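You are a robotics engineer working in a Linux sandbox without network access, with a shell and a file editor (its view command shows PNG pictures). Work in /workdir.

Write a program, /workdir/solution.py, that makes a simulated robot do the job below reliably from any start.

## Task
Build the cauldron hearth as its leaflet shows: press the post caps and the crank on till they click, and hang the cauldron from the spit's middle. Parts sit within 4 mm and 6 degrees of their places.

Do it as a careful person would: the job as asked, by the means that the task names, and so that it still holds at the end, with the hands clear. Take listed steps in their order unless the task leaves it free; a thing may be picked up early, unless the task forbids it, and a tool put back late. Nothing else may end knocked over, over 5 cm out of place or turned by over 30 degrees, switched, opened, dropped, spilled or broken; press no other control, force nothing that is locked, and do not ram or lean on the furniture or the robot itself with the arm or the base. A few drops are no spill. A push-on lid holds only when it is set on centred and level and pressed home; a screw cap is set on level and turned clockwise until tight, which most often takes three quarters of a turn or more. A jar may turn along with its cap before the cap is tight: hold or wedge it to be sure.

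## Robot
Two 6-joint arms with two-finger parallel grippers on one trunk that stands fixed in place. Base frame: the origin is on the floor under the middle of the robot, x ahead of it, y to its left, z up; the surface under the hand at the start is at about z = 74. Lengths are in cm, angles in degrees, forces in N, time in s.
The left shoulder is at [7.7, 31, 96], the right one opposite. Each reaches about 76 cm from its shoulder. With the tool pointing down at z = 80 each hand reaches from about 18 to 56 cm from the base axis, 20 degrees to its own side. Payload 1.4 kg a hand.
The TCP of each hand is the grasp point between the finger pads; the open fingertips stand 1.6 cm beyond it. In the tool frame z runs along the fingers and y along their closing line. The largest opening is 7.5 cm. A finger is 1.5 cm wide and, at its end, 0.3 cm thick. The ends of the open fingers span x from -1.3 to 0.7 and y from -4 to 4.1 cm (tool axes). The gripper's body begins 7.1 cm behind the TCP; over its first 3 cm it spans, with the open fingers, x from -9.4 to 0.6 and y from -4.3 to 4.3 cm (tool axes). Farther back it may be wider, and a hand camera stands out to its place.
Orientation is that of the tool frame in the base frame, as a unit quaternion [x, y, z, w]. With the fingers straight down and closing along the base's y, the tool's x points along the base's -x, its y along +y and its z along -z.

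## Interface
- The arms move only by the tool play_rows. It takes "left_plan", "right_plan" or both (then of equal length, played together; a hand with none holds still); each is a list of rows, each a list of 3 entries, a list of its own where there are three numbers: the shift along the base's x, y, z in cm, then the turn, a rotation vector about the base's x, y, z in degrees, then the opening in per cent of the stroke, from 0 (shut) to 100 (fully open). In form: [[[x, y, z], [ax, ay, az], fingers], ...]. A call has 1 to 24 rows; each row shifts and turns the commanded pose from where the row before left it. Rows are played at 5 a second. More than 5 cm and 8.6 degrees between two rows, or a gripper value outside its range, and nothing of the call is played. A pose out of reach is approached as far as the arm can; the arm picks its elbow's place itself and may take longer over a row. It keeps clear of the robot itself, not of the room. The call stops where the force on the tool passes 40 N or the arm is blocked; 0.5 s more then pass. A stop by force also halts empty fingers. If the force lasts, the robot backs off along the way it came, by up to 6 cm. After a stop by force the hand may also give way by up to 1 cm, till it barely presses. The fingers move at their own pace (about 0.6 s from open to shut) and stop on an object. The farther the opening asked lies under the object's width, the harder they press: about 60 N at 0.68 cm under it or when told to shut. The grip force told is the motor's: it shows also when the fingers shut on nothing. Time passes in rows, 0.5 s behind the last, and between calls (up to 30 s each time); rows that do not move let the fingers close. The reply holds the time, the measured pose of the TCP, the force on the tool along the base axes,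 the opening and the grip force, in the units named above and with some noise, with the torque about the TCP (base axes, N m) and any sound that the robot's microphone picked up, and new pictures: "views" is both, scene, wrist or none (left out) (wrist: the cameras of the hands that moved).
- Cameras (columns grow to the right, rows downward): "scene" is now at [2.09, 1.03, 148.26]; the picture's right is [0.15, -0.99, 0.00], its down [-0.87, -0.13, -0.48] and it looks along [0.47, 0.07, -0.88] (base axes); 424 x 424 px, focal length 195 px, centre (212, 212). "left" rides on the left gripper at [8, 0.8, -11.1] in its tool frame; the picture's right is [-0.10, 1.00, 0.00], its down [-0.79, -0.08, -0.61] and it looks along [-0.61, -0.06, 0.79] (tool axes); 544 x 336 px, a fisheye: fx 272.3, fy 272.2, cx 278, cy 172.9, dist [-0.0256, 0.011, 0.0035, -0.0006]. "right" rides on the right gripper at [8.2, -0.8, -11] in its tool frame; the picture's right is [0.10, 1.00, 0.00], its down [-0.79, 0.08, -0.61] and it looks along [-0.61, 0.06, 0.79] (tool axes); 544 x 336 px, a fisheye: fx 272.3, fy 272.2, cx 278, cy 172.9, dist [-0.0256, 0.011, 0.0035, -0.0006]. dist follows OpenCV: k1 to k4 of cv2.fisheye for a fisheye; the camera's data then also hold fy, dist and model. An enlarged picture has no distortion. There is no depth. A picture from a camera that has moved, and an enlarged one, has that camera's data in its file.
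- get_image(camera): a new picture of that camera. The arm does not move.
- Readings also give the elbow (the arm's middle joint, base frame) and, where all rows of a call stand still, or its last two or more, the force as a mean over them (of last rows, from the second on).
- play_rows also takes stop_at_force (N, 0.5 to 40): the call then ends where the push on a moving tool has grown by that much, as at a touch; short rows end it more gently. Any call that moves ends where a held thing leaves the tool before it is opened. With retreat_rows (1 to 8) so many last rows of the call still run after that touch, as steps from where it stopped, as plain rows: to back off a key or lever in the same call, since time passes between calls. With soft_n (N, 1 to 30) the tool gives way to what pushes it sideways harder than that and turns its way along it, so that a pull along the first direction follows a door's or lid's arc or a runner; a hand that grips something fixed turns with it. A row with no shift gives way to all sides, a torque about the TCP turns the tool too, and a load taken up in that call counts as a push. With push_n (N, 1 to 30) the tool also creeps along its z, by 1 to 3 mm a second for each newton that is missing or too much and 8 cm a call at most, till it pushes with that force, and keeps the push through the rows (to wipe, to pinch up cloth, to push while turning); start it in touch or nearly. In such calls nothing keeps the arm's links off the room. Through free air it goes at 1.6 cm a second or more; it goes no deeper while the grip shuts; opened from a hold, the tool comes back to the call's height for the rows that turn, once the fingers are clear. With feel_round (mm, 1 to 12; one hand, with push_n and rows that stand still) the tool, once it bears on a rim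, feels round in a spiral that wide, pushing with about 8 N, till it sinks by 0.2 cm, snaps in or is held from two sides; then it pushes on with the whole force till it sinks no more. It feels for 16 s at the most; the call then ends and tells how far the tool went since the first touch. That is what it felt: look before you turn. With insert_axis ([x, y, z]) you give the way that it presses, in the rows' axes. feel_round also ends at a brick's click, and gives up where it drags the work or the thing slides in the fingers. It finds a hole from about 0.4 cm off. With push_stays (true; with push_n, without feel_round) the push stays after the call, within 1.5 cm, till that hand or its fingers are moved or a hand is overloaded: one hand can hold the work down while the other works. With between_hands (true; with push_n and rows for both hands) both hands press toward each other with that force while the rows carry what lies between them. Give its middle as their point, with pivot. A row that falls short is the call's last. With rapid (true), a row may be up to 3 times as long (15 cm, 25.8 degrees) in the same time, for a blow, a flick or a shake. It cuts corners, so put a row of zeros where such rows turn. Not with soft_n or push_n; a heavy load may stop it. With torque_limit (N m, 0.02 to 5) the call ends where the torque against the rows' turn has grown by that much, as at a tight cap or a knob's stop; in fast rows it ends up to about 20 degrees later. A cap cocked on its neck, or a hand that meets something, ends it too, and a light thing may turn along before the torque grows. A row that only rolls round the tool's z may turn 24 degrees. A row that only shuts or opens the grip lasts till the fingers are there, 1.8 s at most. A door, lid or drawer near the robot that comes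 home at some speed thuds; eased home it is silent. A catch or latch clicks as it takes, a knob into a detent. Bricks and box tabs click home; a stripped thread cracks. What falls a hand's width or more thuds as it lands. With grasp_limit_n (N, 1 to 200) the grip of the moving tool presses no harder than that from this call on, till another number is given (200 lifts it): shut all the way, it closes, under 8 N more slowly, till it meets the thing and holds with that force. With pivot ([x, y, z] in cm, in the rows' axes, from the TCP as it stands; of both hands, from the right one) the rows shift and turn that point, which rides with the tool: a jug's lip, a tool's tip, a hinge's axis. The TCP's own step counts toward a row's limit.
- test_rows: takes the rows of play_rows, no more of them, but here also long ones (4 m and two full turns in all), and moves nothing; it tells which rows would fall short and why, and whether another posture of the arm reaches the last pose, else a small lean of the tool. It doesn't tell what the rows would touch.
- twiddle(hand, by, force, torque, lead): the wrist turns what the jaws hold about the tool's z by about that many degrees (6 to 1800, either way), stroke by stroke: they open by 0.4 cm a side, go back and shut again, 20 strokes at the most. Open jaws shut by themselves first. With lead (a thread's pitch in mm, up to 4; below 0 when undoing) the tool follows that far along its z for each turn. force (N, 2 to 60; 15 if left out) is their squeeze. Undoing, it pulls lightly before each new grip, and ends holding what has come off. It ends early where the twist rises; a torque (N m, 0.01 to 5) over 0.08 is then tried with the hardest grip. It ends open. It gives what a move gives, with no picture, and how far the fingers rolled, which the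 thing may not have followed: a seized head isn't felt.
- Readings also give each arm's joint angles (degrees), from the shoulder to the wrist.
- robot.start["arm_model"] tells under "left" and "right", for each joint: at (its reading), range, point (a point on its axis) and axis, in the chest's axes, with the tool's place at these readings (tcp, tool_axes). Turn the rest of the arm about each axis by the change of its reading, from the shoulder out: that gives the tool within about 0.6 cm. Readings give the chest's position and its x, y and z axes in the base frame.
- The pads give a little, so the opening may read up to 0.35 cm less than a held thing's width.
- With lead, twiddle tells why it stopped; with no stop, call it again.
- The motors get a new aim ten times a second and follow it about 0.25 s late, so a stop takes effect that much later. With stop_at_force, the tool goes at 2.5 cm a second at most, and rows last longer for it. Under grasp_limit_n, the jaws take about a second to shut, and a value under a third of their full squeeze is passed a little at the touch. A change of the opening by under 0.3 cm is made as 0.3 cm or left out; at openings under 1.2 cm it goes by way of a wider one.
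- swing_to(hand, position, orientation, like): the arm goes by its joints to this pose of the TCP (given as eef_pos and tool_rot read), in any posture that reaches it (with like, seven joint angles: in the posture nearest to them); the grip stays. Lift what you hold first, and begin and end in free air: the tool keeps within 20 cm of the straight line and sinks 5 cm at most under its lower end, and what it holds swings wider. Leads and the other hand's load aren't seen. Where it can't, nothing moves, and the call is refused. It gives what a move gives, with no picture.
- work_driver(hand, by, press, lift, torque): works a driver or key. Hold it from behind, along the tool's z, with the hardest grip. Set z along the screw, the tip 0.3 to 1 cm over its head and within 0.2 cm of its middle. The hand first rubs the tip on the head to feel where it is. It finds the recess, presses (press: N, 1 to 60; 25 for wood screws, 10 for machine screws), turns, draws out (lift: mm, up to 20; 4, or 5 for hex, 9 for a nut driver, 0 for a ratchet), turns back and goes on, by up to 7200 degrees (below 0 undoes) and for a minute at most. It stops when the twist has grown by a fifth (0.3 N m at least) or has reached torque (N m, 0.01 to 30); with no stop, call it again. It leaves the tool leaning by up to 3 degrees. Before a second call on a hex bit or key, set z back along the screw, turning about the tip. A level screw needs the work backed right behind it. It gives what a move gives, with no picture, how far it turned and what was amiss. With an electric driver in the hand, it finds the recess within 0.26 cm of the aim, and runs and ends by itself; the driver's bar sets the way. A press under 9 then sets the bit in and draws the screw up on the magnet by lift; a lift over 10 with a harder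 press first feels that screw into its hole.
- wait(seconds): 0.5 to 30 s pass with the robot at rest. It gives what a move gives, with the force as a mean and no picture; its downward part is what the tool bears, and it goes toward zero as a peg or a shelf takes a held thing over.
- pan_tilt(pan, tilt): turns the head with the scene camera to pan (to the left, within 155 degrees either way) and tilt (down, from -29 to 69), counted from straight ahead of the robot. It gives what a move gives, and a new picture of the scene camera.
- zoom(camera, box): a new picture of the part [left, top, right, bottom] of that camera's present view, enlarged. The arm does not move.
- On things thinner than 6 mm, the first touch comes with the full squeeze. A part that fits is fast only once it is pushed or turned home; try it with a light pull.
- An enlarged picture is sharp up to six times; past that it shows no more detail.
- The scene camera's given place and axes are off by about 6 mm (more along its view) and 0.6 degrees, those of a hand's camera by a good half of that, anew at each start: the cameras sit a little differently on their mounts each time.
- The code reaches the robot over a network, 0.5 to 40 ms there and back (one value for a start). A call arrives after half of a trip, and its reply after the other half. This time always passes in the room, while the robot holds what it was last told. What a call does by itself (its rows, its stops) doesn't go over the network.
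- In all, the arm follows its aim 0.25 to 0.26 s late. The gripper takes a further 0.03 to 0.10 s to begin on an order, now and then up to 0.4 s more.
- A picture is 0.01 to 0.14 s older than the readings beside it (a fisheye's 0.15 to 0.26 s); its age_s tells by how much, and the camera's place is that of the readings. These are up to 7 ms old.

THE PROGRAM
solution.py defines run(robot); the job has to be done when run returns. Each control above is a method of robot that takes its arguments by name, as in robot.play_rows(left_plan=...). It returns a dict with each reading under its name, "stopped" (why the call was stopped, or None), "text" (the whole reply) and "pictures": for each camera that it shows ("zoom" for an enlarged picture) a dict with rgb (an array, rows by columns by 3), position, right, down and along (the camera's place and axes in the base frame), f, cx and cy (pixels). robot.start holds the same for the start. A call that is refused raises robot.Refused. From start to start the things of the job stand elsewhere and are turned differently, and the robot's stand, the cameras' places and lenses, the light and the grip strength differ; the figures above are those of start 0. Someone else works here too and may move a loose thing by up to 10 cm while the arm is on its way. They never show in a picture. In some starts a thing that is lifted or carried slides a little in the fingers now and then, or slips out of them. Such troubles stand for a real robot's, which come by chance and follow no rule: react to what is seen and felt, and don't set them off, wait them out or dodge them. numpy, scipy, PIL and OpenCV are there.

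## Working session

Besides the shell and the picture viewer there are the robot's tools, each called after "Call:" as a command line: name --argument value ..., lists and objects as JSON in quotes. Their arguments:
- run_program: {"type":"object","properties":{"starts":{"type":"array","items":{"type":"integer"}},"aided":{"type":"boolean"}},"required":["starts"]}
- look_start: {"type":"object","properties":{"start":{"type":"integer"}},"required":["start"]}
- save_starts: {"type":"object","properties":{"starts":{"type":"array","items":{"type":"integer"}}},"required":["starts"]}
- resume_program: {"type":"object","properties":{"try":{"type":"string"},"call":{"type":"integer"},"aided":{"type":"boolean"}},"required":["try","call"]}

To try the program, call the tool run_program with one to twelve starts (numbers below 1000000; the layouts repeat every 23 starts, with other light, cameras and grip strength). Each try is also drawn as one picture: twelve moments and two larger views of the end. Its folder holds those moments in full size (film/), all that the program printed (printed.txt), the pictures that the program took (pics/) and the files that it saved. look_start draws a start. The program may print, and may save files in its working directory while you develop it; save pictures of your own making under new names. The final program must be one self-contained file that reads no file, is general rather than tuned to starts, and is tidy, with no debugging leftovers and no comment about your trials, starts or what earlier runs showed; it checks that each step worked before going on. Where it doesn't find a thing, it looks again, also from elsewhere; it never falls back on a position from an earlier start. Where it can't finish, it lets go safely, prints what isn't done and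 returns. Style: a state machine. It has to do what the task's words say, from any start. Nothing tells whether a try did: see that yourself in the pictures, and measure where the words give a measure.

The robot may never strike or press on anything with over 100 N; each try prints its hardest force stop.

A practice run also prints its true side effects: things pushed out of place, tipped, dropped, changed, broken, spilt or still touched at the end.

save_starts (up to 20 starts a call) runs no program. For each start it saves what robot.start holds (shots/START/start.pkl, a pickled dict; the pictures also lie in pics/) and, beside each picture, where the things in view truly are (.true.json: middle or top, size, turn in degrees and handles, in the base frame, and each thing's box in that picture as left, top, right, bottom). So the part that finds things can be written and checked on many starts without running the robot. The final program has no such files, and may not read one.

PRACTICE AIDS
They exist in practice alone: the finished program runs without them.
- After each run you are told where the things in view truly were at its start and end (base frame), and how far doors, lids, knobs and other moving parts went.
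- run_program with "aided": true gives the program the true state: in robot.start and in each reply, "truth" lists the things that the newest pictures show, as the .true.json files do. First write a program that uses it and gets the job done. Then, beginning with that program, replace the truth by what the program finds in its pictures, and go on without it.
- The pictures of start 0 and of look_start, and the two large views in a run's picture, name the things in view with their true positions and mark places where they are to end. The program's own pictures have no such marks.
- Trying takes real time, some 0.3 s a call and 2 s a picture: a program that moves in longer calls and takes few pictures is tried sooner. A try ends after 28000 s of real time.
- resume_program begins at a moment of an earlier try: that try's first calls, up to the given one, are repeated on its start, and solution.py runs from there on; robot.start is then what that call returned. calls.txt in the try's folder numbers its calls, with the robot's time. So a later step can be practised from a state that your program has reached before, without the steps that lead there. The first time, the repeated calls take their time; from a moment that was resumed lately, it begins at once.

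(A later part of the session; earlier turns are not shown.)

```bash
cd /workdir; cat src/25_colour.py src/30_kit.py
```

```text
# ---------------------------------------------------------------- finding shapes by their colours

# Tone of each material as against the board's, then its spread in brightness and in tint.
PALETTE = {
    "board": ((0.0, 0.0, 0.0), 0.4, 0.06), "table": ((0.2, -0.13, -0.09), 0.4, 0.055),
    "mat": ((-0.06, -0.92, -0.23), 0.35, 0.1), "holder": ((-0.1, -0.1, -0.1), 0.4, 0.06),
    "slab": ((-0.11, -0.33, -0.4), 0.25, 0.06), "paper": ((0.0, -0.32, -0.37), 0.6, 0.15),
    "white": ((0.3, -0.29, -0.32), 0.35, 0.08), "grey": ((-0.45, -0.3, -0.35), 0.35, 0.08),
    "black": ((-0.95, -0.3, -0.38), 0.35, 0.11), "steel": ((-0.1, -0.27, -0.33), 0.6, 0.11),
    "brass": ((-0.38, 0.05, 0.48), 0.45, 0.18), "copper": ((-0.43, 0.46, 0.13), 0.4, 0.14),
    "red": ((-0.42, 0.95, -0.22), 0.45, 0.26), "orange": ((-0.22, 0.58, 0.5), 0.4, 0.22),
    "bark": ((-0.55, -0.01, -0.18), 0.3, 0.07), "wood": ((-0.62, 0.25, 0.05), 0.35, 0.1),
    "brew": ((-0.36, -1.29, 1.05), 0.4, 0.3)}
GROUNDS = ("board", "table", "mat")
BEARINGS = directions(160)


class Skin:
    """Points on a shape, and the area that each stands for as seen from each bearing."""

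    def __init__(self, shape):
        points, _, _, area = shape.surface(0.3)
        self.points, normals, self.colours, area = shape.surface(np.sqrt(len(points) * area / 260))
        self.palette = sorted(set(self.colours))
        self.shown = np.array([area * np.maximum(normals @ d, 0) * ~shape.blocks(100 * d, self.points + 0.03 * normals)
                               for d in BEARINGS], np.float32)
        self.area = float(np.median(self.shown.sum(1)))


class Colours:
    """For each pixel of a view, how much more it looks like a given material than like its ground."""

    def __init__(self, view, bodies, slab):
        self.view = view
        self.tone = view.tone[::2, ::2] - view.balance
        self.ground = np.max([self.likeness(c) for c in GROUNDS], axis=0) + 0.003
        self.ground = np.maximum(self.ground, self.likeness("slab") * self.cover(slab, slab.shape.solids[:1]))
        self.known = np.zeros_like(self.ground)
        for body in bodies + view.screens:
            for colour in {s.colour for s in body.shape.solids}:
                cover = self.cover(body, [s for s in body.shape.solids if s.colour == colour])
                if cover.any():
                    self.known = np.maximum(self.known, cv2.dilate(cover, np.ones((5, 5))) * 4 * self.likeness(colour))
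        self.maps = {}

    def likeness(self, colour):
        mean, light, tint = PALETTE[colour]
        z = (self.tone - np.float32(mean)) / np.float32([light, tint, tint])
        return (1 + (z * z).sum(2) / 6) ** -4.5 * np.float32(0.06 / tint)

    def cover(self, body, solids):
        mask = np.zeros(self.tone.shape[:2], np.uint8)
        back = inverse(self.view.camera.T) @ body.T
        for solid in solids:
            d = carry(back, solid.points)
            d = d[d[:, 2] > 1]
            if len(d) > 2:
                pixels = (self.view.centre + self.view.f * d[:, :2] / d[:, 2:]) / 2
                cv2.fillConvexPoly(mask, cv2.convexHull(np.round(pixels).astype(np.int32)), 1)
        return mask

    def odds(self, colour, blur=0):
        if (colour, blur) not in self.maps:
            if blur:
                out = cv2.GaussianBlur(self.odds(colour), (0, 0), blur / 2)
            else:
                own = self.likeness(colour)
                out = (own - self.ground) / (own + self.ground + self.known)
            self.maps[colour, blur] = out
        return self.maps[colour, blur]

    def score(self, skin, R, p, blur=0.0):
        """For each pose, the area (cm2) that looks as it should less the area that doesn't, and all that shows."""
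        C = self.view.camera.T
        to_eye = C[:3, 3] - p
        shown = skin.shown[(np.einsum("nij,ni->nj", R, to_eye) @ BEARINGS.T).argmax(1)]
        d = (skin.points @ (C[:3, :3].T @ R).transpose(0, 2, 1) - (to_eye @ C[:3, :3])[:, None]).astype(np.float32)
        pixels = (np.float32(self.view.centre) + np.float32(self.view.f) * d[..., :2] / np.maximum(d[..., 2:], 1)) / 2
        blur = round(blur * self.view.f / np.linalg.norm(to_eye[0]) / 2) * 2
        total = np.zeros(len(p))
        for colour in skin.palette:
            k = skin.colours == colour
            odds = cv2.remap(self.odds(colour, blur), pixels[:, k], None, cv2.INTER_LINEAR)
            total += (odds * shown[:, k]).sum(1)
        return total, shown.sum(1)

    def spots(self, colour, z, area):
        """Patches of a colour that are about as large as the given area, as points at height z."""
        mask = (self.odds(colour, 3) > 0.25).astype(np.uint8)
        _, _, stats, centres = cv2.connectedComponentsWithStats(cv2.morphologyEx(mask, cv2.MORPH_CLOSE, np.ones((3, 3))))
        if len(centres) < 2:
            return []
        points = self.view.at_height(2 * centres[1:], z)
        size = stats[1:, 4] * (2 * np.linalg.norm(points - self.view.camera.T[:3, 3], axis=1) / self.view.f) ** 2 / area
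        return [(min(s, 1 / s), p) for s, p in zip(size, points) if 0.06 < s < 4]
# ---------------------------------------------------------------- the kit

# Heights below the slab's top, and the lower edge of the forks above it.
BOARD_Z, TABLE_Z, HOLE_DEPTH, RECESS_DEPTH = -2.2, -3.1, 1.6, 0.5
POST_LENGTH, FORK_DEPTH, CAP_DEPTH = 16.2, 2.0, 0.92
SPIT_HEIGHT, HOOK_HEIGHT = 13.0, 9.32
RECESS, TOADSTOOL_HOLE, PUMPKIN_HOLE = (2.8, 0.0), (-4.8, -3.0), (-4.4, -9.0)
SOCKETS, WOODPILE = ((2.8, 7.5), (2.8, -7.5)), (-4.4, 6.55)
BOARD_EDGES, TABLE_FRONT = ((-18, 12), (-33, 33)), -23.3
BOW = [(-0.78 * np.cos(a), 0, 9.12 + 0.78 * np.sin(a)) for a in np.radians(np.arange(0, 161, 20))]
ALONG_Y = turn(EX, -90)
# How far along the pads a part may be held, and the drawback of each.
PADS = ((0.4, 0.0), (0.9, 0.4), (1.25, 2.0))


def slab_shape():
    marks = mark(circle(1.88, 0, 12, RECESS))
    for hole in (TOADSTOOL_HOLE, PUMPKIN_HOLE):
        marks += mark(circle(0.54, 0, 12, hole))
    for socket in SOCKETS:
        marks += mark(rectangle(2.06, 1.26, 0, socket))
    holes = [(RECESS, 2.1), (TOADSTOOL_HOLE, 0.8), (PUMPKIN_HOLE, 0.8)] + [(s, 1.4) for s in SOCKETS]
    joints = [((x, y, 0), (x, y + 1, 0)) for x in (4.44, 2.22, 0, -2.22, -6.58) for y in np.arange(-11.5, 11)]
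    rows = (7.5, 6.6, 4.4, 2.2, 0, -2.2, -4.4, -6.6, -7.5)
    for i, (far, near) in enumerate(zip(rows, rows[1:])):
        joints += [((far - 0.2, y, 0), (near + 0.2, y, 0)) for y in np.arange(-9 - 1.5 * (i % 2), 11, 3)]
    for joint in joints:
        if all(np.hypot(p[0] - x, p[1] - y) > r for p in joint for (x, y), r in holes):
            marks += mark(joint, kind=JOINT, closed=False)
    pins = [rod((x, y, 0), (x, y, 2.4), 0.2, "black", 8) for x in (-2.78, -6.02) for y in (8.25, 4.85)]
    return Shape([box((-7.5, 7.5), (-12, 12), (BOARD_Z, 0), "slab")] + pins, marks)


def holder_shapes():
    """The stands and cradles on the board, and the brackets round the slab."""
    blocks = [(7.8, 30, 3.2, 2.4, 1.5), (7.8, 24.2, 2.4, 3.2, 1.5), (7, -18.4, 4.7, 1.9, 1.0),
              (7, -23.9, 6.2, 1.9, 1.0), (-13.3, -17.5, 2.1, 2.1, 1.2), (-12.8, -24, 2.1, 2.1, 1.2),
              (0.4, -30, 1.0, 2.0, 1.7), (-6.6, -30, 1.0, 2.0, 1.7)]
    blocks += [(7 * i, 11.5 * j, 2.4, 2.4, 1.0) for i in (1, -1) for j in (1, -1)]
    return [Shape([prism(rectangle(a, b, 0, (x, y)), (BOARD_Z, BOARD_Z + h), "holder")]) for x, y, a, b, h in blocks]


def bevelled(x, y, z, bevel, colour, centre=(0, 0)):
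    """A block whose upper edges are chamfered."""
    layers = [(x, y, z[0]), (x, y, z[1] - bevel), (x - 2 * bevel, y - 2 * bevel, z[1])]
    return Solid(np.vstack([rectangle(*layer, centre) for layer in layers]), colour)


def flame_shape():
    return Shape([lathe([(1.75, 0), (1.75, 1.88), (1.63, 2.0)], "white", n=32),
                  lathe([(0.28, 2.0), (0.45, 2.55), (0.27, 3.3), (0, 3.8)], "orange", n=12)])


def ring_shape():
    profile = [(0.68, 0), (1, 0.41), (1, 1.03), (0.54, 1.34)]
    stone = np.vstack([circle(r, z, 12) for r, z in profile]) * (0.5, 0.625, 1.026) + (2.43, 0, 0)
    return Shape([Solid(stone @ R.T, "grey") for R in spins(30)] + band(1.92, 2.56, (0, 0.64), "grey", 24))


def log_shape():
    return Shape([lathe([(0.6, -2.7), (0.7, -2.6), (0.7, 2.6), (0.6, 2.7)], "bark")])


def toadstool_shape():
    return Shape([lathe([(0.5, 0), (0.5, 3.54)], "white"),
                  lathe([(1.36, 3.54), (1.36, 3.89), (1.08, 4.52), (0.5, 4.91), (0, 5.0)], "red")])


def pumpkin_shape():
    body = [(0.73, 1.65), (1.49, 2.0), (1.67, 2.64), (1.67, 3.25), (1.34, 3.87), (0.84, 4.02)]
    return Shape([lathe([(0.5, 0), (0.5, 1.65)], "holder"), lathe(body, "orange"),
                  lathe([(0.19, 4.0), (0.19, 4.7)], "black", n=8)])


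def post_shape():
    fork = (POST_LENGTH - FORK_DEPTH, POST_LENGTH)
    prongs = [bevelled(0.55, 1.2, fork, 0.13, "wood", (x, 0)) for x in (0.725, -0.725)]
    return Shape([box((-1, 1), (-0.6, 0.6), (0, fork[0]), "wood")] + prongs)


def cap_shape():
    return Shape([bevelled(2.8, 2.0, (0, 1.34), 0.19, "brass"), ball(0.44, 0.44, (0, 0, 1.8), "brass")])


def spit_shape():
    """z runs from the middle toward the knob."""
    collars = [(6.4, 0.61, 0.37, 0.27), (-6.4, 0.61, 0.37, 0.27), (0.7, 0.68, 0.32, 0.12),
               (-0.7, 0.68, 0.32, 0.12), (-8.57, 0.62, 0.26, 0.12)]
    solids = [lathe([(0.28, -11.6), (0.4, -11.45), (0.4, 8.8)], "steel", n=16),
              lathe([(0.4, 8.8), (0.8, 9.12), (0.8, 10.31), (0.5, 10.62)], "steel")]
    return Shape(solids + [lathe([(0.4, z - foot), (r, z - top), (r, z + top), (0.4, z + foot)], "steel", n=16)
                           for z, r, foot, top in collars])


def gear_shape(tip, teeth, colour):
    """The hub and the toothed rim; the spokes are left out."""
    faces, root, window = (-0.39, 0.39), tip - 0.25, tip - 0.73
    tooth = [(root - 0.03, -0.18), (root - 0.03, 0.18), (tip, -0.075), (tip, 0.075)]
    solids = [lathe([(0.75, z) for z in faces], colour, n=20)] + band(window, root, faces, colour, teeth)
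    solids += [prism(tooth, faces, colour, pose(turn(EZ, 360 * (i + 0.5) / teeth))) for i in range(teeth)]
    return Shape(solids, [m for z in faces for m in mark(circle(0.44, z, 16), np.sign(z) * EZ)])


def crank_shape():
    """z leaves the socket's mouth, x runs along the arm."""
    handle = [(0.63, -4.03), (0.8, -3.86), (0.8, -1.71), (0.63, -1.61)]
    return Shape([lathe([(0.8, -1.61), (0.8, 0)], "black"), box((0, 2.92), (-0.46, 0.46), (-1.61, -1.11), "black"),
                  lathe(handle, "red", shift(2.82, 0, 0))], mark(circle(0.43, 0, 16)))


def cauldron_shape():
    """The bail spans y, the hook opens toward x."""
    half = [(0, 2.61, 4.27), (0, 2.28, 5.53), (0, 1.36, 6.5)]
    bail = half + [(0, 0, 6.89)] + [(x, -y, z) for x, y, z in half[::-1]]
    hook = [(0, 0, 6.89), (-0.78, 0, 7.92)] + BOW[::2] + [(0.89, 0, 8.77)]
    wires = [rod(a, b, 0.18, "black", 8) for line in (bail, hook) for a, b in zip(line, line[1:])]
    return Shape([lathe([(1.79, 0), (2.66, 1.1), (2.81, 2.11), (2.65, 3.03), (2.17, 3.94)], "black"),
                  lathe([(2.17, 3.94), (2.48, 4.25), (2.48, 4.45)], "black"),
                  lathe([(2.0, 4.4), (2.0, 4.46)], "brew")] + wires)


def spins(step, axis=EZ):
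    return [turn(axis, a) for a in np.arange(0, 360, step)]


class Kind:
    """One sort of part.

    keys are the colours to look for; twins are the turns that leave it looking the same; rests are the
    directions that point up when it lies still; pinches are (point, closing line, width, drawback);
    phases are the turns about z that only its finer features tell apart."""

    def __init__(self, name, shape, keys, twins, rests, pinches, phases=()):
        self.name, self.shape, self.keys, self.phases = name, shape, keys.split(), phases
        self.twins = np.array(twins)
        self.round = len(twins) > 2
        self.rests = unit(rests)
        self.ups = np.concatenate([self.rests @ R.T for R in self.twins])
        self.stands = self.rests[0, 2] > 0.9 and self.twins[:, 2, 2].min() > 0
        self.skin = Skin(shape)
        self.height = np.ptp(shape.points @ self.rests.T, axis=0).max()
        self.pinches = pinches

    @cached_property
    def grips(self):
        return self.grips_at(self.pinches)

    def grips_at(self, pinches):
        rolls = pose(np.array(spins(10, EY)))
        grips = [(pose(turn_onto(EY, line), point) @ roll @ shift(0, 0, -pad), width, drawback + shallow)
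                 for point, line, width, drawback in pinches for pad, shallow in PADS for roll in rolls]
        return Grips(self, *map(np.array, zip(*grips))).workable()

    def way_up(self, R):
        """Which of the rests each of these turns is nearest to."""
        return (R[:, 2] @ self.ups.T).argmax(1) % len(self.rests)

    def nearest(self, T, like):
        """The twin of pose T that is turned most like another pose."""
        R = T[:3, :3] @ self.twins
        R = R[(R * like[:3, :3]).sum((1, 2)).argmax()]
        return pose(turn_onto(like[:3, 2], R[:, 2]) @ like[:3, :3] if self.round else R, T[:3, 3])

    def apart(self, A, B):
        """How far (cm) two poses differ, once twins are allowed for."""
        marks = self.shape.centre + self.shape.radius / 2 * np.vstack([np.eye(3), -np.eye(3)])
        return float(np.linalg.norm(carry(self.nearest(B, A), marks) - carry(A, marks), axis=1).max())


def make_kinds():
    whirl, half_turns, alone = spins(15), spins(180), [np.eye(3)]
    both_ways = whirl + [turn(EX, 180) @ R for R in whirl]
    sides = [EX, -EX, EY, -EY]

    def across(z, width, drawback=0.0, lines=(EY,), x=0.0):
        return [((x, 0, z), line, width, drawback) for line in lines]

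    def gear(name, radius, teeth, colour):
        return Kind(name, gear_shape(radius + 0.08, teeth, colour), colour, both_ways, [EZ, EY],
                    across(0, 2 * radius) + across(0.4, 2 * radius, 0.5), np.arange(1, 4) * 90 / teeth)

    all_round = [R @ EY for R in spins(30)]
    kinds = [
        Kind("flame", flame_shape(), "white", whirl, [EZ, EX, (1, 0, -0.97)],
             across(1.1, 3.5) + across(1.5, 3.5, 0.5)),
        Kind("ring", ring_shape(), "grey", whirl, [EZ, -EZ], across(0.7, 5.75) + across(0.95, 5.75, 0.5), (8, 15, 22)),
        Kind("log", log_shape(), "bark", both_ways, [EX], across(0, 5.4, 0, [EZ]) + across(0, 1.4)),
        Kind("toadstool", toadstool_shape(), "red", whirl, [EZ, (1, 0, 0.24)],
             across(3.72, 2.72) + across(2.6, 1.0, 1.5)),
        Kind("pumpkin", pumpkin_shape(), "orange", whirl, [EZ, (1, 0, 0.5), EX, (1, 0, -1.3)],
             across(2.95, 3.3) + across(0.7, 1.0, 2)),
        Kind("post", post_shape(), "wood", half_turns, sides,
             [p for z in np.arange(4, 14.1, 2) for p in across(z, 1.2, z / 3 - 1) + across(z, 2.0, z / 3 - 1, [EX])]),
        Kind("spit", spit_shape(), "steel", whirl, [(1, 0, -0.01)],
             [p for z in (-3.6, -2.2, 2.2, 3.6) for p in across(z, 0.8, abs(z - 1.5) / 4)]),
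        Kind("cap", cap_shape(), "brass", half_turns,
             [EZ] + sides + [(0, 1, -0.68), (0, -1, -0.68), (1, 0, -1.05), (-1, 0, -1.05)],
             across(0.7, 2.8, 0, [EX]) + across(0.7, 2.0) + across(1.0, 2.0, 0.5)),
        gear("big gear", 2.5, 28, "brass"),
        gear("little gear", 1.72, 20, "copper"),
        Kind("crank", crank_shape(), "red", alone, [EY, -EY, (0.7, 0, 1), (0.4, 0, -1)],
             across(-0.55, 1.6, 0, all_round) + across(-2.8, 1.6, 1, all_round, 2.82)),
        Kind("cauldron", cauldron_shape(), "brew black", alone,
             [EZ, (1, 0, -0.3), (-1, 0, -0.3), (0, 1, -0.36), (0, -1, -0.36)],
             across(2.1, 5.62, 0, all_round) + across(4.35, 4.96, 1, all_round)
             + [(p, line, 0.36, 0) for p in BOW[1:4] for line in (EY, -EY)], range(20, 360, 20))]
    return {kind.name: kind for kind in kinds}
```

```bash
cd /workdir; cat src/35_world.py src/40_kinematics.py src/45_hand.py
```

```text
# ---------------------------------------------------------------- what stands on the table

SLAB_TOP, RELIEF_CELL = 77.1, 0.1
KEY_HEIGHTS = {"brew": 2.3, "black": 0.0}
LEAFLET_SIZE, LEAFLET_LEAN = (42.0, 30.5), 27.0


def varied(worth, ways, n):
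    """The n best, counting against each the better ones that lie the same way up."""
    order = np.argsort(-worth)
    way = ways[order]
    rank = np.array([(way[:i] == w).sum() for i, w in enumerate(way)])
    return order[np.argsort(0.02 * rank - worth[order])[:n]]


def relief(blocks):
    """A map of heights round the slab, with some upright blocks on the table."""
    steps = np.arange(-36 + RELIEF_CELL / 2, 36, RELIEF_CELL)
    heights = np.full((len(steps), len(steps)), TABLE_Z)
    for block in blocks:
        low, high = block.points.min(0), block.points.max(0)
        inside = np.ix_(*[(steps > low[k]) & (steps < high[k]) for k in (0, 1)])
        heights[inside] = np.maximum(heights[inside], high[2])
    return heights


class Part(Frame):
    """A part of the kit; its parent is the slab, or the hand that holds it."""

    def __init__(self, kind, parent, local=None):
        super().__init__(pose() if local is None else local, parent, kind.shape, 0.05)
        self.kind, self.seat = kind, None
        self.found = self.sure = local is not None
        self.doubt = spread((0.3, 0.3, 0.05), (0.5, 0.5 if kind.name == "post" else 4, 3))

    @property
    def middle(self):
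        return carry(self.T, self.shape.centre)


class World:
    """The slab, the things fixed around it and the parts."""

    def __init__(self, kinds):
        self.kinds, self.rng, self.tones = kinds, np.random.default_rng(0), {}
        self.slab = slab = Frame(shift(45, 0, SLAB_TOP), shape=slab_shape())
        self.holders = [Frame(pose(), slab, shape, 0.1) for shape in holder_shapes()]
        self.relief = relief([box(*BOARD_EDGES, (TABLE_Z, BOARD_Z), "board"), slab.shape.solids[0]]
                             + [holder.shape.solids[0] for holder in self.holders])
        width, height = LEAFLET_SIZE
        self.leaflet = Frame(pose(turn(EY, LEAFLET_LEAN), (16, 0, TABLE_Z)), slab,
                             Shape([box((0, 0.4), (-width / 2, width / 2), (0, height), "paper")]), 0.3)
        racked = [("post", np.eye(3), (7.8, 30, BOARD_Z)), ("post", turn(EZ, 90), (7.8, 24.2, BOARD_Z)),
                  ("spit", turn(EY, 90), (-3, -30, -0.6)), ("crank", ALONG_Y, (-2.5, -19, -1.4)),
                  ("big gear", ALONG_Y, (7, -23.9, 0.3)), ("little gear", ALONG_Y, (7, -18.4, -0.45))]
        racked += [("log", turn(EZ, 12 * k) @ ALONG_Y, (-13.8, 9.5 * k, -1.5)) for k in (1, 0, -1)]
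        self.parts = [Part(kinds[name], slab, pose(R, p)) for name, R, p in racked]
        self.parts += [Part(kinds[name], slab)
                       for name in ("cauldron", "pumpkin", "toadstool", "cap", "cap", "flame", "ring")]

    def things(self, but=None):
        """All that may hide something or be in the way, the robot aside."""
        return [self.slab, self.leaflet] + self.holders + [p for p in self.parts if p.found and p is not but]

    def headroom(self):
        """How high the parts may stand whose places aren't known."""
        return max([p.kind.height for p in self.parts if not p.found], default=0.0)

    def level(self, points):
        """Height of the table, the board, the slab or a holder under these points."""
        cells = (carry(inverse(self.slab.T), points)[..., :2] / RELIEF_CELL + len(self.relief) / 2).astype(int)
        cells = np.clip(cells, 0, len(self.relief) - 1)
        return SLAB_TOP + self.relief[cells[..., 0], cells[..., 1]]

    def on_table(self, points):
        x, y, _ = np.moveaxis(carry(inverse(self.slab.T), points), -1, 0)
        behind = carry(inverse(self.leaflet.T), points)
        screened = (behind[..., 0] > -0.5) & (np.abs(behind[..., 1]) < LEAFLET_SIZE[0] / 2 + 3)
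        return (x > TABLE_FRONT - 0.5) & (x < 30) & (np.abs(y) < 56) & ~screened

    def balance(self, view, usual):
        """The tone that the board has in this view, judged from all the bare ground in it."""
        pixels = np.stack(np.meshgrid(*[np.linspace(8, n - 8, 22) for n in view.size]), -1).reshape(-1, 2)
        pixels = pixels[view.rays(pixels)[:, 2] < -0.15]
        tones = []
        for colour, z in (("slab", 0), ("board", BOARD_Z), ("table", TABLE_Z)) if len(pixels) else ():
            points = view.at_height(pixels, SLAB_TOP + z + 0.1)
            x, y, _ = carry(inverse(self.slab.T), points).T
            use = (np.abs(self.level(points) - SLAB_TOP - z) < 0.1) & self.on_table(points)
            use &= (colour != "table") | (np.abs(y) > 33) | (x > 15)
            use[use] = ~view.hidden(points[use], self.things())
            if use.any():
                tones += list(view.sample(pixels[use]) - PALETTE[colour][0])
        tones = np.reshape(tones, (-1, 3))
        if usual is not None:
            tones = tones[np.abs(tones - usual)[:, 1:].max(1) < 0.15]
        if len(tones) < 25:
            return usual
        return np.float32([np.percentile(tones[:, 0], 65), *np.median(tones[:, 1:], axis=0)])

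    def colours(self, view, part=None):
        if view.balance is None:
            view.balance = self.balance(view, self.tones.get(view.source))
            self.tones.setdefault(view.source, view.balance)
        return Colours(view, self.things(part)[1:], self.slab)

    def find_slab(self, view):
        """Lay the slab on the dark grey oblong that its edges and joints fit best."""
        steps = np.arange(-80, 81) / 2
        grid = np.stack(np.meshgrid(steps, steps, [0.0], indexing="ij"), -1)[:, :, 0]
        guesses, given = [], view.camera.T
        for yaw in range(-30, 31, 6):
            points = carry(pose(turn(EZ, yaw), (45, 0, SLAB_TOP)), grid)
            warmth = view.sample(view.project(points)).sum(2)
            contrast = cv2.blur(warmth, (61, 43)) - cv2.blur(warmth, (49, 31))
            contrast[np.hypot(grid[..., 0], grid[..., 1]) > 25] = -9
            best = np.unravel_index(contrast.argmax(), contrast.shape)
            guesses.append((-contrast[best], yaw, points[best]))
        for _, yaw, point in sorted(guesses, key=lambda g: g[0])[:5]:
            self.slab.T, view.camera.T = pose(turn(EZ, yaw), point), given
            free = [Free(self.slab, spread((2, 2, 0.001), (0.001, 0.001, 5))), Free(view.camera, spread(0.6, 0.2))]
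            for reach in (27, 9):
                edges = [Edges(view, self.slab, [])]
                take_shift(edges, best_shift(edges, reach), free[0])
            if fit([(view, self.slab)], free, [], (10, 8, 6, 4, 3, 2), 700)[0].support() > 0.6:
                return True
        return False

    def find_leaflet(self, view):
        """Stand the leaflet where pale paper meets the table along its foot and its lower sides."""
        half = LEAFLET_SIZE[0] / 2
        border = [(0, y, 0, 0, -1) for y in np.linspace(1 - half, half - 1, 14)]
        border = np.array(border + [(0, k * half, z, k, 0) for k in (1, -1) for z in np.arange(1, 8)])
        outward = np.c_[np.zeros(len(border)), border[:, 3:]]
        places = np.stack(np.meshgrid(np.arange(13, 30, 0.5), np.arange(-16, 16, 0.5), [TABLE_Z]), -1).reshape(-1, 3)
        strange = np.minimum(np.linalg.norm((view.tone - view.balance - np.float32(PALETTE["slab"][0]))[..., 1:], axis=2), 0.3)
        best = (-np.inf, None)
        for yaw in range(-24, 25, 2):
            R = turn(EZ, yaw) @ turn(EY, LEAFLET_LEAN)
            outside, inside = [view.sample(view.project(carry(self.slab.T, places[:, None] + (border[:, :3] + k * outward) @ R.T)),
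                                           strange).sum(1) for k in (0.5, -0.5)]
            i = (outside - inside).argmax()
            best = max(best, (outside[i] - inside[i], pose(R, places[i])), key=lambda b: b[0])
        self.leaflet.local = best[1]

    def drop(self, kind, R, p):
        """The same poses, lowered or raised till they rest on the ground, and how odd each would be."""
        points = kind.skin.points[::2] @ R.transpose(0, 2, 1) + p[:, None]
        level = self.level(points)
        slant = np.arccos(np.minimum((R[:, 2] @ kind.ups.T).max(1), 1))
        oddness = np.minimum(slant / 0.3, 1) * np.where(np.ptp(level, axis=1) > 0, 0.02, 0.12)
        oddness += 0.06 * (R[:, 2] @ kind.rests[0] < 0.8) * kind.stands
        return p + np.outer((level - points[..., 2]).max(1), EZ), oddness

    def search(self, part, maps, spot, reach=0.8):
        """The few poses of a part about a spot that best agree with the colours in some views."""
        kind, rng = part.kind, self.rng
        centre = kind.shape.centre

        def rate(R, middle, lift, blur):
            p, oddness = self.drop(kind, R, middle - R @ centre)
            p = p + np.outer(lift, EZ)
            worth = sum(m.score(kind.skin, R, p, blur)[0] for m in maps) / len(maps) / kind.skin.area
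            return worth - oddness - 0.15 * lift, p

        R = [turn(EZ, rng.uniform(0, 360)) @ turn_onto(kind.rests[i % len(kind.rests) * (i % 3 > 0)], EZ)
             for i in range(500)]
        R = np.concatenate([R, Rotation.random(400, rng).as_matrix()])
        middle, lift = spot + rng.normal(0, reach / 2, (len(R), 3)), np.zeros(len(R))
        worth, p = rate(R, middle, lift, 0.4)
        for keep, size, blur in ((48, 1.0, 0.3), (32, 0.7, 0.3), (24, 0.5, 0.15), (16, 0.3, 0.1), (12, 0.2, 0.0),
                                 (12, 0.1, 0.0), (12, 0.05, 0.0)):
            best = np.repeat(varied(worth, kind.way_up(R), keep), 30)
            noise = rng.normal(0, size, (len(best), 7)) * (np.arange(len(best)) % 30 > 0)[:, None]
            noise[:, 3:5] *= rng.random((len(best), 1)) < 0.5
            R = Rotation.from_rotvec(noise[:, 3:6] * 0.6 / max(1, kind.shape.radius / 4)).as_matrix() @ R[best]
            middle = middle[best] + noise[:, :3] * 0.7
            lift = np.maximum(lift[best] + 0.6 * noise[:, 6] * (len(maps) > 1), 0)
            worth, p = rate(R, middle, lift, blur)
            best = worth.reshape(-1, 30).argmax(1) + 30 * np.arange(keep)
            R, middle, lift, worth, p = R[best], middle[best], lift[best], worth[best], p[best]
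        poses = []
        for i in np.argsort(-worth):
            T = pose(R[i], p[i])
            if worth[i] > 0.1 and worth[i] > worth.max() - 0.15 and all(kind.apart(T, U) > 0.3 for U in poses):
                poses.append(T)
        return poses[:6]

    def leanings(self, kind, T, maps):
        """Poses about T, tilted this way and that, which agree with the colours in some views."""
        R = Rotation.from_rotvec(self.rng.normal(0, 0.25, (600, 3))).as_matrix() @ T[:3, :3]
        middles = carry(T, kind.shape.centre) + self.rng.normal(0, 0.25, (len(R), 3))
        p = self.drop(kind, R, middles - R @ kind.shape.centre)[0]
        return pose(R, p)[np.argsort(-sum(m.score(kind.skin, R, p)[0] for m in maps))[:50]]

    def locate(self, part, maps, spot, guesses=(), reach=0.8):
        """Set a part to its likeliest pose about a spot; returns its colour agreement and edge support."""
        views, others = [m.view for m in maps], self.things(part)
        hands = [Free(view.camera.parent, view.doubt) for view in views[1:]]

        def settle(T):
            part.T = T
            free = Free(part, spread((0.3, 0.3, 0.1 * len(maps)), 6))
            edges = fit([(v, part) for v in views], [free] + hands, others, (12, 8, 5, 3)[-2 - len(maps):], 200)
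            R, p = part.T[None, :3, :3], part.T[None, :3, 3]
            area, whole = np.sum([m.score(part.kind.skin, R, p) for m in maps], axis=0).ravel()
            backing = support(edges) * min(1, 1.5 * sum(map(len, edges)) / (sum(e.own for e in edges) + 1))
            worth = area / len(maps) / part.kind.skin.area + 0.5 * len(maps) * backing - self.drop(part.kind, R, p)[1][0]
            result = worth, area / whole, backing, part.T, free.covariance + spread(0.2, 2)
            for hand in hands:
                hand.reset()
            return result

        fits = [(-9, 0.0, 0.0, part.T, part.doubt)] + [settle(T) for T in [*guesses, *self.search(part, maps, spot, reach)]]
        _, _, backing, T, _ = max(fits, key=lambda f: f[0])
        if hands and backing > 0.2:
            fits += [settle(T @ pose(turn(EZ, a))) for a in part.kind.phases]
            for leaning in self.leanings(part.kind, T, maps):
                _, _, backing, best, _ = max(fits, key=lambda f: f[0])
                if backing < 0.62:
                    fits += [settle(leaning), settle(nudge(best, self.rng.normal(0, 0.08, 6)))]
        _, agreement, backing, part.T, part.doubt = max(fits, key=lambda f: f[0])
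        vacant = all(np.linalg.norm(p.middle - part.middle) > 1.2 for p in self.parts if p.found and p is not part)
        return agreement, backing * (vacant and self.on_table(part.middle))

    def spots(self, part, colours):
        """Places in a view where a part may lie, the likeliest first."""
        kind = part.kind
        spots = [s for key in kind.keys for s in colours.spots(key, SLAB_TOP + KEY_HEIGHTS.get(key, -1.1), kind.skin.area)]
        return [point for _, point in sorted(spots, key=lambda s: -s[0]) if self.on_table(point)]


# ---------------------------------------------------------------- kinematics

DOWN = np.diag([-1.0, 1.0, -1.0])
WRIST = np.array([-4.4, 0.0, -16.63])
UPPER_ARM, FOREARM, WRIST_LINK = 26.4, np.array([24.5, 0.0, 6.0]), 7.4
JOINT_AXES = np.array([EZ, EY, EY, EY, EX, EZ])
CROSS = np.cross(np.eye(3), JOINT_AXES[:, None])
SQUARE = np.array([0.0, 0.0, 90.0, 90.0, 90.0, 0.0])
LOWEST = np.array([-148.0, -88.0, 2.0, -88.0, 2.0, -118.0])
HIGHEST = np.array([173.0, 118.0, 175.0, 88.0, 178.0, 118.0])


def aim(yaw=0.0, pitch=0.0, roll=0.0):
    """A tool that points down, pitched away from the robot and turned about the vertical."""
    return turn(EZ, yaw) @ turn(EY, -pitch) @ turn(EX, roll) @ DOWN


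class Chain:
    """Forward and inverse kinematics of one arm; side is 1 for the left one, -1 for the right."""

    def __init__(self, side):
        self.foot = np.array([6.0, 30.0 * side, 96.0])
        self.sense = np.array([-side, 1, 1, 1, side, side], float)

    def links(self, q):
        """A point on each joint's axis, the axes, and the pose of the TCP; for one posture or a stack."""
        a = np.radians((q - SQUARE) * self.sense)[..., None, None] * np.ones((3, 3))
        turns = np.eye(3) + np.sin(a) * CROSS + (1 - np.cos(a)) * (CROSS @ CROSS)
        R, p = np.eye(3), self.foot
        points, axes = np.zeros((2,) + q.shape + (3,))
        for k, step in enumerate((2 * EX, UPPER_ARM * EZ, FOREARM, -WRIST_LINK * EZ, 0 * EZ, -DOWN @ WRIST)):
            points[..., k, :], axes[..., k, :] = p, R @ JOINT_AXES[k] * self.sense[k]
            R = R @ turns[..., k, :, :]
            p = p + R @ step
        return points, axes, pose(R @ DOWN, p)

    def forward(self, q):
        return self.links(q)[2]

    def torques(self, q, point, force):
        """The joints' torques (N m) with which a point of the tool bears with a force."""
        points, axes, T = self.links(q)
        return np.cross(axes, carry(T, point) - points) @ force / 100

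    def inverse(self, T):
        """Joint angles for a pose or a stack of poses; not a number where out of reach."""
        R = T[..., :3, :3]
        w = T[..., :3, 3] + R @ WRIST - self.foot
        swing = np.arctan2(w[..., 1], w[..., 0])
        c, s = np.cos(swing)[..., None], np.sin(swing)[..., None]
        M = R @ DOWN
        out, side, up = c * M[..., 0, :] + s * M[..., 1, :], c * M[..., 1, :] - s * M[..., 0, :], M[..., 2, :]
        pitch = np.arctan2(out[..., 2], up[..., 2])
        lean = np.arcsin(np.clip(-side[..., 2], -1, 1))
        roll = np.arctan2(side[..., 0], side[..., 1])
        x = np.hypot(w[..., 0], w[..., 1]) - 2 + WRIST_LINK * np.sin(pitch)
        z = w[..., 2] + WRIST_LINK * np.cos(pitch)
        lower = np.linalg.norm(FOREARM)
        cosine = (x * x + z * z - UPPER_ARM ** 2 - lower ** 2) / (2 * UPPER_ARM * lower)
        bend = np.arccos(np.where(np.abs(cosine) < 1, cosine, np.nan))
        shoulder = np.arctan2(x, z) - np.arctan2(lower * np.sin(bend), UPPER_ARM + lower * cosine)
        elbow = bend - np.arctan2(FOREARM[0], FOREARM[2])
        a = np.stack([swing, shoulder, elbow, pitch - shoulder - elbow, lean, roll], -1)
        q = SQUARE + self.sense * np.degrees(a)
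        q[..., 3] = (q[..., 3] + 180) % 360 - 180
        return q


def leeway(q):
    """How far (degrees) a posture keeps from the joints' ends and from a stretched elbow."""
    room = np.minimum(q - LOWEST, HIGHEST - q)
    room[..., 2] = np.minimum(room[..., 2], (q[..., 2] - 27) / 2)
    return np.nan_to_num(room.min(-1), nan=-99.0)


class Calibration:
    """What lies between an arm's readings and the truth, learnt from its camera's views of the slab.

    The unknowns: joint offsets (6), sag under the hand's weight (6), the foot's place and tilt (6)
    and the camera's seat on the hand (6)."""

    PLAY = np.radians([0.13, 0.08, 0.08, 0.14, 0.14, 0.14])

    def __init__(self, chain, mount):
        self.chain, self.seat = chain, mount
        self.x, self.views = np.zeros(24), []
        self.prior = block_diag(np.diag(np.radians([1.5, 1.5, 1.5, 3, 3, 4]) ** 2),
                                np.diag(np.radians([0.01, 0.2, 0.2, 0.4, 0.4, 0.3]) ** 2),
                                spread(0.8, (0.15, 0.15, 0.01)), spread(0.3, 0.4))
        self.covariance = self.prior.copy()

    @property
    def mount(self):
        return nudge(self.seat, self.x[18:])

    def loads(self, q):
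        points, axes, T = self.chain.links(q)
        lever = np.cross(carry(T, [(-3, 0, -8)]) - points, -EZ)
        return (lever * axes).sum(-1) / (10, 30, 30, 10, 10, 10)

    def errors(self, q):
        return np.degrees(self.x[:6] + self.x[6:12] * self.loads(q))

    def stand(self):
        foot = shift(self.chain.foot)
        return nudge(foot, self.x[12:18]) @ inverse(foot)

    def truth(self, q):
        return self.stand() @ self.chain.forward(q + self.errors(q))

    def posture(self, T):
        """The readings at which the hand truly has this pose."""
        q = self.chain.inverse(inverse(self.stand()) @ T)
        return q - self.errors(q - np.degrees(self.x[:6]))

    def jacobian(self, q, point):
        """How a frame at this point of the hand moves with each unknown, and the play's covariance."""
        points, axes, T = self.chain.links(q + self.errors(q))
        joints = np.c_[np.cross(axes, point - points), axes].T
        foot = np.eye(6)
        foot[:3, 3:] = np.cross(np.eye(3), point - self.chain.foot).T
        play = (joints * self.PLAY ** 2) @ joints.T + spread(0.03, 0.04)
        return np.c_[joints, joints * self.loads(q), foot, np.kron(np.eye(2), T[:3, :3])], play

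    def doubt(self, q):
        """Covariance of the hand's true pose in this posture."""
        J, play = self.jacobian(q, self.truth(q)[:3, 3])
        return J[:, :18] @ self.covariance[:18, :18] @ J[:, :18].T + play

    def novelty(self, q):
        """How much a view from this posture would teach."""
        J, play = self.jacobian(q, self.truth(q)[:3, 3])
        return np.linalg.slogdet(np.eye(6) + np.linalg.solve(play, J @ self.covariance @ J.T))[1]

    def learn(self, q, camera, covariance):
        """Take in one measured pose of the camera."""
        self.views.append((q, camera, covariance))
        for _ in range(3 if len(self.views) < 4 else 1):
            H = np.linalg.inv(self.prior)
            b = -H @ self.x
            for posture, seen, noise in self.views:
                J, play = self.jacobian(posture, seen[:3, 3])
                miss = twist(seen, self.truth(posture) @ self.mount)
                W = np.linalg.inv(noise + play)
                if len(self.views) > 4:
                    W = W / (1 + miss @ W @ miss / 25)
                H, b = H + J.T @ W @ J, b + J.T @ W @ miss
            self.covariance = np.linalg.inv(H)
            self.x = self.x + self.covariance @ b


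# ---------------------------------------------------------------- the shape of the hand

STROKE = 7.5
# Sections of a finger in the tool frame: z, the x of its slanted back, its thickness.
FINGER = np.array([(1.6, -0.5, 0.3), (-0.9, -3.0, 0.7), (-3.1, -5.2, 1.7), (-4.7, -7.5, 2.5), (-5.3, -9.6, 2.6),
                   (-6.4, -9.6, 2.6)])
FINGER_FRONT = 0.65


def finger_shape(side):
    rows = [[(x, side * y, z) for x in (FINGER_FRONT, back) for y in (0, thick)] for z, back, thick in FINGER]
    return Shape([Solid(np.array(a + b), "black") for a, b in zip(rows, rows[1:])])


def palm_shape():
    return Shape([box((-9.4, 0.9), (-4.4, 4.4), (-8.8, -6.4), "black"),
                  rod((-4.4, 0, -8.8), (-4.4, 0, -19), 3.2, "black", 8), rod((0, 0, -10), (7, 0, -13), 1.0, "black", 6)])


def hand_balls():
    """Balls that fill the shut hand: x, y, z, radius, and the share of the opening by which each moves."""
    balls, z = [], FINGER[0, 0] - 0.15
    while z > FINGER[-1, 0]:
        back, thick = (np.interp(-z, -FINGER[:, 0], FINGER[:, k]) for k in (1, 2))
        r = thick / 2
        pitch = max(0.4, 1.3 * r)
        balls += [(x, side * r, z, r, side / 2) for side in (1, -1)
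                  for x in np.linspace(back + r, FINGER_FRONT - r, int((FINGER_FRONT - back) / pitch) + 1)]
        z -= pitch
    balls += [(x, y, -7.6, 1.6, 0) for x in np.linspace(-8.4, -0.4, 5) for y in np.linspace(-3.4, 3.4, 4)]
    balls += [(-4.4, 0, z, 3.3, 0) for z in (-10.5, -13, -15.5)] + [(-8.3, 0, -10, 2.2, 0)]
    balls += [(8.6, y, -11.9, 2.0, 0) for y in (-0.8, 0.8)] + [(x, 0, -10 - x / 3, 1.6, 0) for x in (1, 3.5, 6)]
    return np.array(balls)


BALLS = hand_balls()
PIECES = finger_shape(1), finger_shape(-1), palm_shape()


def hand_centres(T, opening):
    """Where the hand's balls lie in a stack of poses, each with its own opening."""
    return carry(T, BALLS[:, :3]) + (BALLS[:, 4] * np.reshape(opening, (-1, 1)))[..., None] * T[:, None, :3, 1]


def arm_balls(chain, q):
    """Centres and radii of balls that cover the wrist and the forearm in a stack of postures."""
    points, axes, _ = chain.links(q)
    elbow, knuckle, wrist = points[:, 2], points[:, 3], points[:, 4]
    centres = [wrist + k * axes[:, 4] for k in (-7, -3.5, 0, 3.5, 7)]
    centres += [(wrist + knuckle) / 2] + [knuckle + t * (elbow - knuckle) for t in (0, 0.2, 0.4, 0.6)]
    return np.stack(centres, 1), np.array([3.8] * 5 + [5.5] * 5)
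```

```bash
cd /workdir; cat src/50_space.py src/55_grips.py
```

```text
# ---------------------------------------------------------------- keeping clear

# The robot's base and chest, each as the x and z that it reaches to.
BODY, SHOULDER_RADIUS = ((16.8, 86.3), (7.3, 100.3)), 7.3
SPHERE = directions(20)


def ball_dots(centres, radii):
    return (centres[:, None] + radii[:, None, None] * SPHERE).reshape(-1, 3)


def clearance(tree, centres, radii, limit):
    """How far the nearest ball of each row keeps from the tree's points, up to a limit."""
    room = np.full(len(centres), limit, float)
    for group in (radii < 0.8, radii >= 0.8):
        if group.any() and len(centres):
            distance = tree.query(centres[:, group], distance_upper_bound=limit + radii[group].max())[0]
            room = np.minimum(room, (distance - radii[group]).min(1))
    return room


class Space:
    """The room that the table, the things on it, the robot's body and the other arm leave to one arm.

    A plan keeps a reserve of room and reach, which a lenient space gives up."""

    def __init__(self, arm, but=(), alone=False, floor=0.0, lenient=False):
        self.arm, self.world, self.floor, self.lenient = arm, arm.world, floor, lenient
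        dots = [carry(b.T, b.shape.dots) for b in arm.world.things() if b not in but and b is not arm.held]
        self.tree = cKDTree(np.vstack(dots if alone else dots + [arm.other.dots()]))

    def room(self, T, q, opening, limit, load=None):
        """Clearance of the hand, the forearm and a load (points in the tool frame) in a stack of postures."""
        links, sizes = arm_balls(self.arm.chain, q)
        centres, radii = np.concatenate([hand_centres(T, opening), links], 1), np.r_[BALLS[:, 3], sizes]
        x, y, z = np.moveaxis(centres[:, :-3], -1, 0)
        foot = self.arm.chain.foot
        body = np.sqrt((x - foot[0]) ** 2 + (y - foot[1]) ** 2 + np.maximum(z - foot[2], 0) ** 2) - SHOULDER_RADIUS
        for front, top in BODY:
            body = np.minimum(body, np.hypot(np.maximum(x - front, 0), np.maximum(z - top, 0)))
        free = (body > radii[:-3]).all(1)
        if load is not None:
            centres, radii = np.concatenate([centres, carry(T, load)], 1), np.r_[radii, np.full(len(load), 0.1)]
        room = np.where(free, (centres[..., 2] - self.world.level(centres) - radii).min(1) - self.floor, -9)
        live = room > -0.4
        room[live] = np.minimum(room[live], clearance(self.tree, centres[live], radii, limit))
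        return np.minimum(room, limit)

    def cost(self, T, opening, need, load=None):
        """What speaks against each of a stack of hand poses; infinite if out of reach or tighter than need."""
        q = self.arm.calibration.posture(T)
        spare = leeway(q)
        least_spare, least_room = (0.5, -0.25) if self.lenient else (4, 0)
        live = spare > least_spare
        opening = np.broadcast_to(opening, len(T))
        room = self.room(T[live], q[live], opening[live], need + 1.2, load) - need
        cost = np.full(len(T), np.inf)
        cost[live] = 4 * np.exp(-np.maximum(room, 0) / 0.3) + 4 * np.exp(-spare[live] / 7)
        cost[live] += np.where(room < least_room, np.inf, 0)
        return cost

    def screened(self, eyes, point, skip):
        """Whether something stands in the line from each eye to a point, its last few centimetres aside."""
        to = eyes - point
        steps = np.linspace(skip, np.linalg.norm(to, axis=1), 16).T
        return clearance(self.tree, point + unit(to)[:, None] * steps[..., None], np.zeros(16), 0.9) < 0.8

    def route(self, goal, margin):
        """Postures, one for each row, that lead from the present one to the goal; None if there are none."""
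        arm, calibration, rng = self.arm, self.arm.calibration, self.world.rng
        load, opening = arm.load(), arm.width
        ends = np.array([arm.q, goal])
        places = calibration.truth(ends)
        tight = self.room(places, ends, opening, margin, load)

        def spare(q):
            T = calibration.truth(q)
            away = np.linalg.norm(T[:, None, :3, 3] - places[:, :3, 3], axis=2)
            room = self.room(T, q, opening, margin + 1.5, load)
            return room - np.minimum((tight - 0.1 - 0.2 * np.abs(tight) + 0.15 * away).min(1), margin), room, T

        def leg(a, b):
            return np.linspace(a, b, int(np.abs(b - a).max() / 1.2) + 3)

        nodes = ends
        if spare(leg(*ends))[0].min() < 0:
            T = calibration.truth(np.linspace(*ends, 5))
            moves = [(back, up, pull) for back in (0, 3, 7) for up in (0, 4, 9, 16, 23) for pull in (0, 8)]
            vias = [shift(-pull, 0, up) @ U @ shift(0, 0, -back) for U in T for back, up, pull in moves]
            vias += [nudge(vias[i], rng.normal(0, (5, 5, 4, 0.4, 0.4, 0.4))) for i in rng.integers(len(vias), size=60)]
            q = calibration.posture(np.array(vias))
            q = q[leeway(q) > 1]
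            q = q[np.abs(q[:, None] - ends).max(2).min(1) > 1]
            nodes = np.vstack([ends, q[spare(q)[0] > 0.2]])
        marks = np.c_[nodes / 4, calibration.truth(nodes)[:, :3, 3]]
        length, tried = np.linalg.norm(marks[:, None] - marks, axis=2) + 2, set()
        while len(tried) < 500:
            before = dijkstra(length, indices=1, return_predecessors=True)[1]
            if before[0] < 0:
                return None
            path = [0]
            while path[-1] != 1:
                path.append(before[path[-1]])
            for a, b in zip(path, path[1:]):
                if (a, b) not in tried:
                    tried.add((a, b))
                    if spare(leg(nodes[a], nodes[b]))[0].min() < 0:
                        length[a, b] = length[b, a] = 0
                        length[[a, b]] *= 1.02
                        length[:, [a, b]] *= 1.02
                        break
            else:
                return np.vstack([self.pace(q, *spare(q)[1:]) for q in map(leg, nodes[path], nodes[path[1:]])])
        return None

    @staticmethod
    def pace(q, room, T):
        """Thin a straight leg out to rows, the shorter the less room there is; it ends with a row at rest."""
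        shifts = np.linalg.norm(np.diff(T[:, :3, 3], axis=0), axis=1)
        turns = np.degrees(Rotation.from_matrix(T[1:, :3, :3] @ T[:-1, :3, :3].swapaxes(1, 2)).magnitude())
        turns = np.maximum(turns, np.abs(np.diff(q, axis=0)).max(1))
        time = np.r_[0, np.cumsum(np.maximum(shifts, turns / 2) / np.clip(room[1:], 1.0, 3.2))]
        at = np.interp(np.linspace(0, time[-1], int(time[-1]) + 2), time, np.linspace(0, 1, len(q)))
        return q[0] + np.outer(np.r_[at[1:], 1], q[-1] - q[0])


# ---------------------------------------------------------------- choosing grips

# How much wider than a part the fingers stand to take it and to let it go.
TAKE_SLACK, LEAVE_SLACK = 1.4, 0.7
PASSING_COST = 10.0


class Grips:
    """Ways to hold a part: for each the tool's pose in the part's frame, once for every twin of the part."""

    def __init__(self, kind, poses, widths, drawbacks):
        self.kind, self.widths, self.drawbacks = kind, widths, drawbacks
        self.poses = pose(kind.twins) @ poses[:, None]
        self.tree = cKDTree(kind.shape.dots)
        self.stand_offs = np.full(len(poses), 3.0)
        near = np.arange(len(poses))
        while len(near):
            T = poses[near] @ pose(p=np.outer(self.stand_offs[near], -EZ))
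            near = near[np.minimum(self.room(T, widths[near] + TAKE_SLACK), self.room(T, widths[near] / 2)) < 1.2]
            self.stand_offs[near] += 1.5

    def room(self, T, opening):
        return clearance(self.tree, hand_centres(T, opening), BALLS[:, 3], 1.3)

    def workable(self):
        """Those in which the hand meets the part with its pads only, and can be drawn off it."""
        keep = np.flatnonzero(self.stand_offs < 11)
        for back in (0, 0.7, 1.5, 3, 5):
            keep = keep[self.room(self.poses[keep, 0] @ shift(0, 0, -back), self.widths[keep] + 0.5) > 0.15]
        return Grips(self.kind, self.poses[keep, 0], self.widths[keep], self.drawbacks[keep])

    def costs(self, space, course, slack, watch=None):
        """What speaks against each grip on a part that rests at the first pose of a course and is carried along it.

        watch is a point that the camera should see well, the way that the part goes there, and the part's pose."""
        count = self.poses.shape[1]
        poses = self.poses.reshape(-1, 4, 4)
        widths, stand_offs = np.repeat(self.widths, count), np.repeat(self.stand_offs, count)
        stages = [(course[0], 0, slack, 0.05), (course[0], 1, slack, 0.7), (course[0], 0.5, slack, 0.2),
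                  (course[0], 0.2, slack, 0.1)] + [(T, 0, 0, 0.05) for T in course[1:]]
        cost, live = np.zeros(len(poses)), np.arange(len(poses))
        for T, back, extra, need in stages:
            hands = T @ poses[live] @ pose(p=np.outer(back * stand_offs[live], -EZ))
            cost[live] = np.maximum(cost[live], space.cost(hands, widths[live] + extra, need))
            live = live[np.isfinite(cost[live])]
        if watch is not None and len(live):
            point, way, T = watch
            cameras = T @ poses[live] @ space.arm.calibration.mount
            x, y, z = carry(inverse(cameras), point).T
            slant = np.degrees(np.arccos(unit(point - cameras[:, :3, 3]) @ way))
            cost[live] += np.minimum(((slant - 52) / 20) ** 2, 4) + np.linalg.norm([x, y, z], axis=0) / 8
            cost[live] += 6 * ((np.abs(y) > 0.52 * z) | (np.abs(x) > z))
            cost[live] += 3 * space.screened(cameras[:, :3, 3], point, 3.0)
        return cost.reshape(-1, count)

    def hand(self, k, twin=0):
        """Points on the hand that has this grip, in the part's frame."""
        return ball_dots(hand_centres(self.poses[k, twin][None], self.widths[k] + LEAVE_SLACK)[0], BALLS[:, 3])


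def sample(costs, n):
    """Up to n of the choices with a finite cost: all of the cheapest, ever fewer of the dearer ones."""
    order = np.argsort(costs)[:np.isfinite(costs).sum()]
    return order[np.unique(np.geomspace(1, len(order), n).astype(int)) - 1] if len(order) else order


class Handover:
    """The best way to pass a part from one hand to the other in the air; its cost is infinite if there is none.

    Each side comes as an arm, its grips, and what each of them costs before or after the passing."""

    def __init__(self, giver, gives, give_costs, taker, takes, take_costs):
        self.cost, self.giver, self.taker, self.takes = np.inf, giver, taker, takes
        rng, pairs = giver.world.rng, []
        best_gives, best_takes = sample(give_costs, 60), sample(take_costs, 60)
        if not len(best_gives) or not len(best_takes):
            return
        twins = np.arange(0, takes.poses.shape[1], 1 + takes.kind.round)
        b, twin = (m.ravel() for m in np.meshgrid(best_takes, twins))
        for a in best_gives:
            tree, room = cKDTree(gives.hand(a)), np.full(len(b), 1.2)
            away = gives.poses[a, 0, :3, 2]
            for back, gone, slack in ((0, 0, TAKE_SLACK), (0, 0, 0), (1.5, 0, TAKE_SLACK), (4, 0, TAKE_SLACK),
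                                      (0, 1.5, 0), (0, 4, 0)):
                live = room > 0.3
                T = shift(gone * away) @ takes.poses[b[live], twin[live]] @ shift(0, 0, -back)
                centres = hand_centres(T, takes.widths[b[live]] + slack)
                room[live] = np.minimum(room[live], clearance(tree, centres, BALLS[:, 3], 1.2))
            cost = give_costs[a] + take_costs[b] + 10 * np.exp(-np.abs(room) / 0.4)
            pairs += [(cost[i], a, b[i], twin[i]) for i in np.flatnonzero(room > 0.3)]
        spaces = [Space(arm, alone=True) for arm in (giver, taker)]
        offers = pose(np.array([aim(giver.side * rng.uniform(-130, 30), rng.uniform(-10, 100), rng.uniform(-70, 70))
                                for _ in range(2500)]), rng.uniform((28, -12, 88), (44, 12, 106), (2500, 3)))
        offer_costs = spaces[0].cost(offers, STROKE, 3.0) + spaces[0].cost(offers @ shift(0, 0, -6), STROKE, 2.0)
        offers, offer_costs = offers[np.isfinite(offer_costs)], offer_costs[np.isfinite(offer_costs)]
        for cost, a, k, twin in sorted(pairs)[:400]:
            if cost + 1 > self.cost:
                break
            parts = offers @ inverse(gives.poses[a, 0])
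            grasps = parts @ takes.poses[k, twin]
            ease = offer_costs + 4 * np.exp(-leeway(taker.chain.inverse(grasps)) / 7)
            ease += 2 * (1 - parts[:, 2, 2]) * takes.kind.stands
            for i in np.argsort(ease)[:4]:
                if ease[i] < 8 and cost + ease[i] < self.cost:
                    ease[i] += self.crowding(spaces[1], offers[i], grasps[i], parts[i], takes.stand_offs[k])
                    if cost + ease[i] < self.cost:
                        self.cost, self.give, self.offer, self.take = cost + ease[i], a, offers[i], (k, twin)

    def crowding(self, space, offer, grasp, part, stand_off):
        """What speaks against the taker's pose, given the table and the giver's arm."""
        shape = self.takes.kind.shape
        hands = np.array([grasp, grasp @ shift(0, 0, -stand_off - 1)])
        cost = space.cost(hands, STROKE, 2.5, carry(inverse(grasp) @ part, shape.dots[::20])).max()
        if np.isinf(cost):
            return cost
        (ours, sizes), (theirs, _) = (arm_balls(arm.chain, arm.calibration.posture(T[None]))
                                      for arm, T in ((self.taker, grasp), (self.giver, offer)))
        for links, other_links, T in ((ours, theirs, offer), (theirs, ours, grasp)):
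            tree = cKDTree(ball_dots(np.r_[other_links[0], hand_centres(T[None], STROKE)[0]], np.r_[sizes, BALLS[:, 3]]))
            cost += np.inf if clearance(tree, links, sizes, 3.0)[0] < 2.5 else 0
        return cost
```

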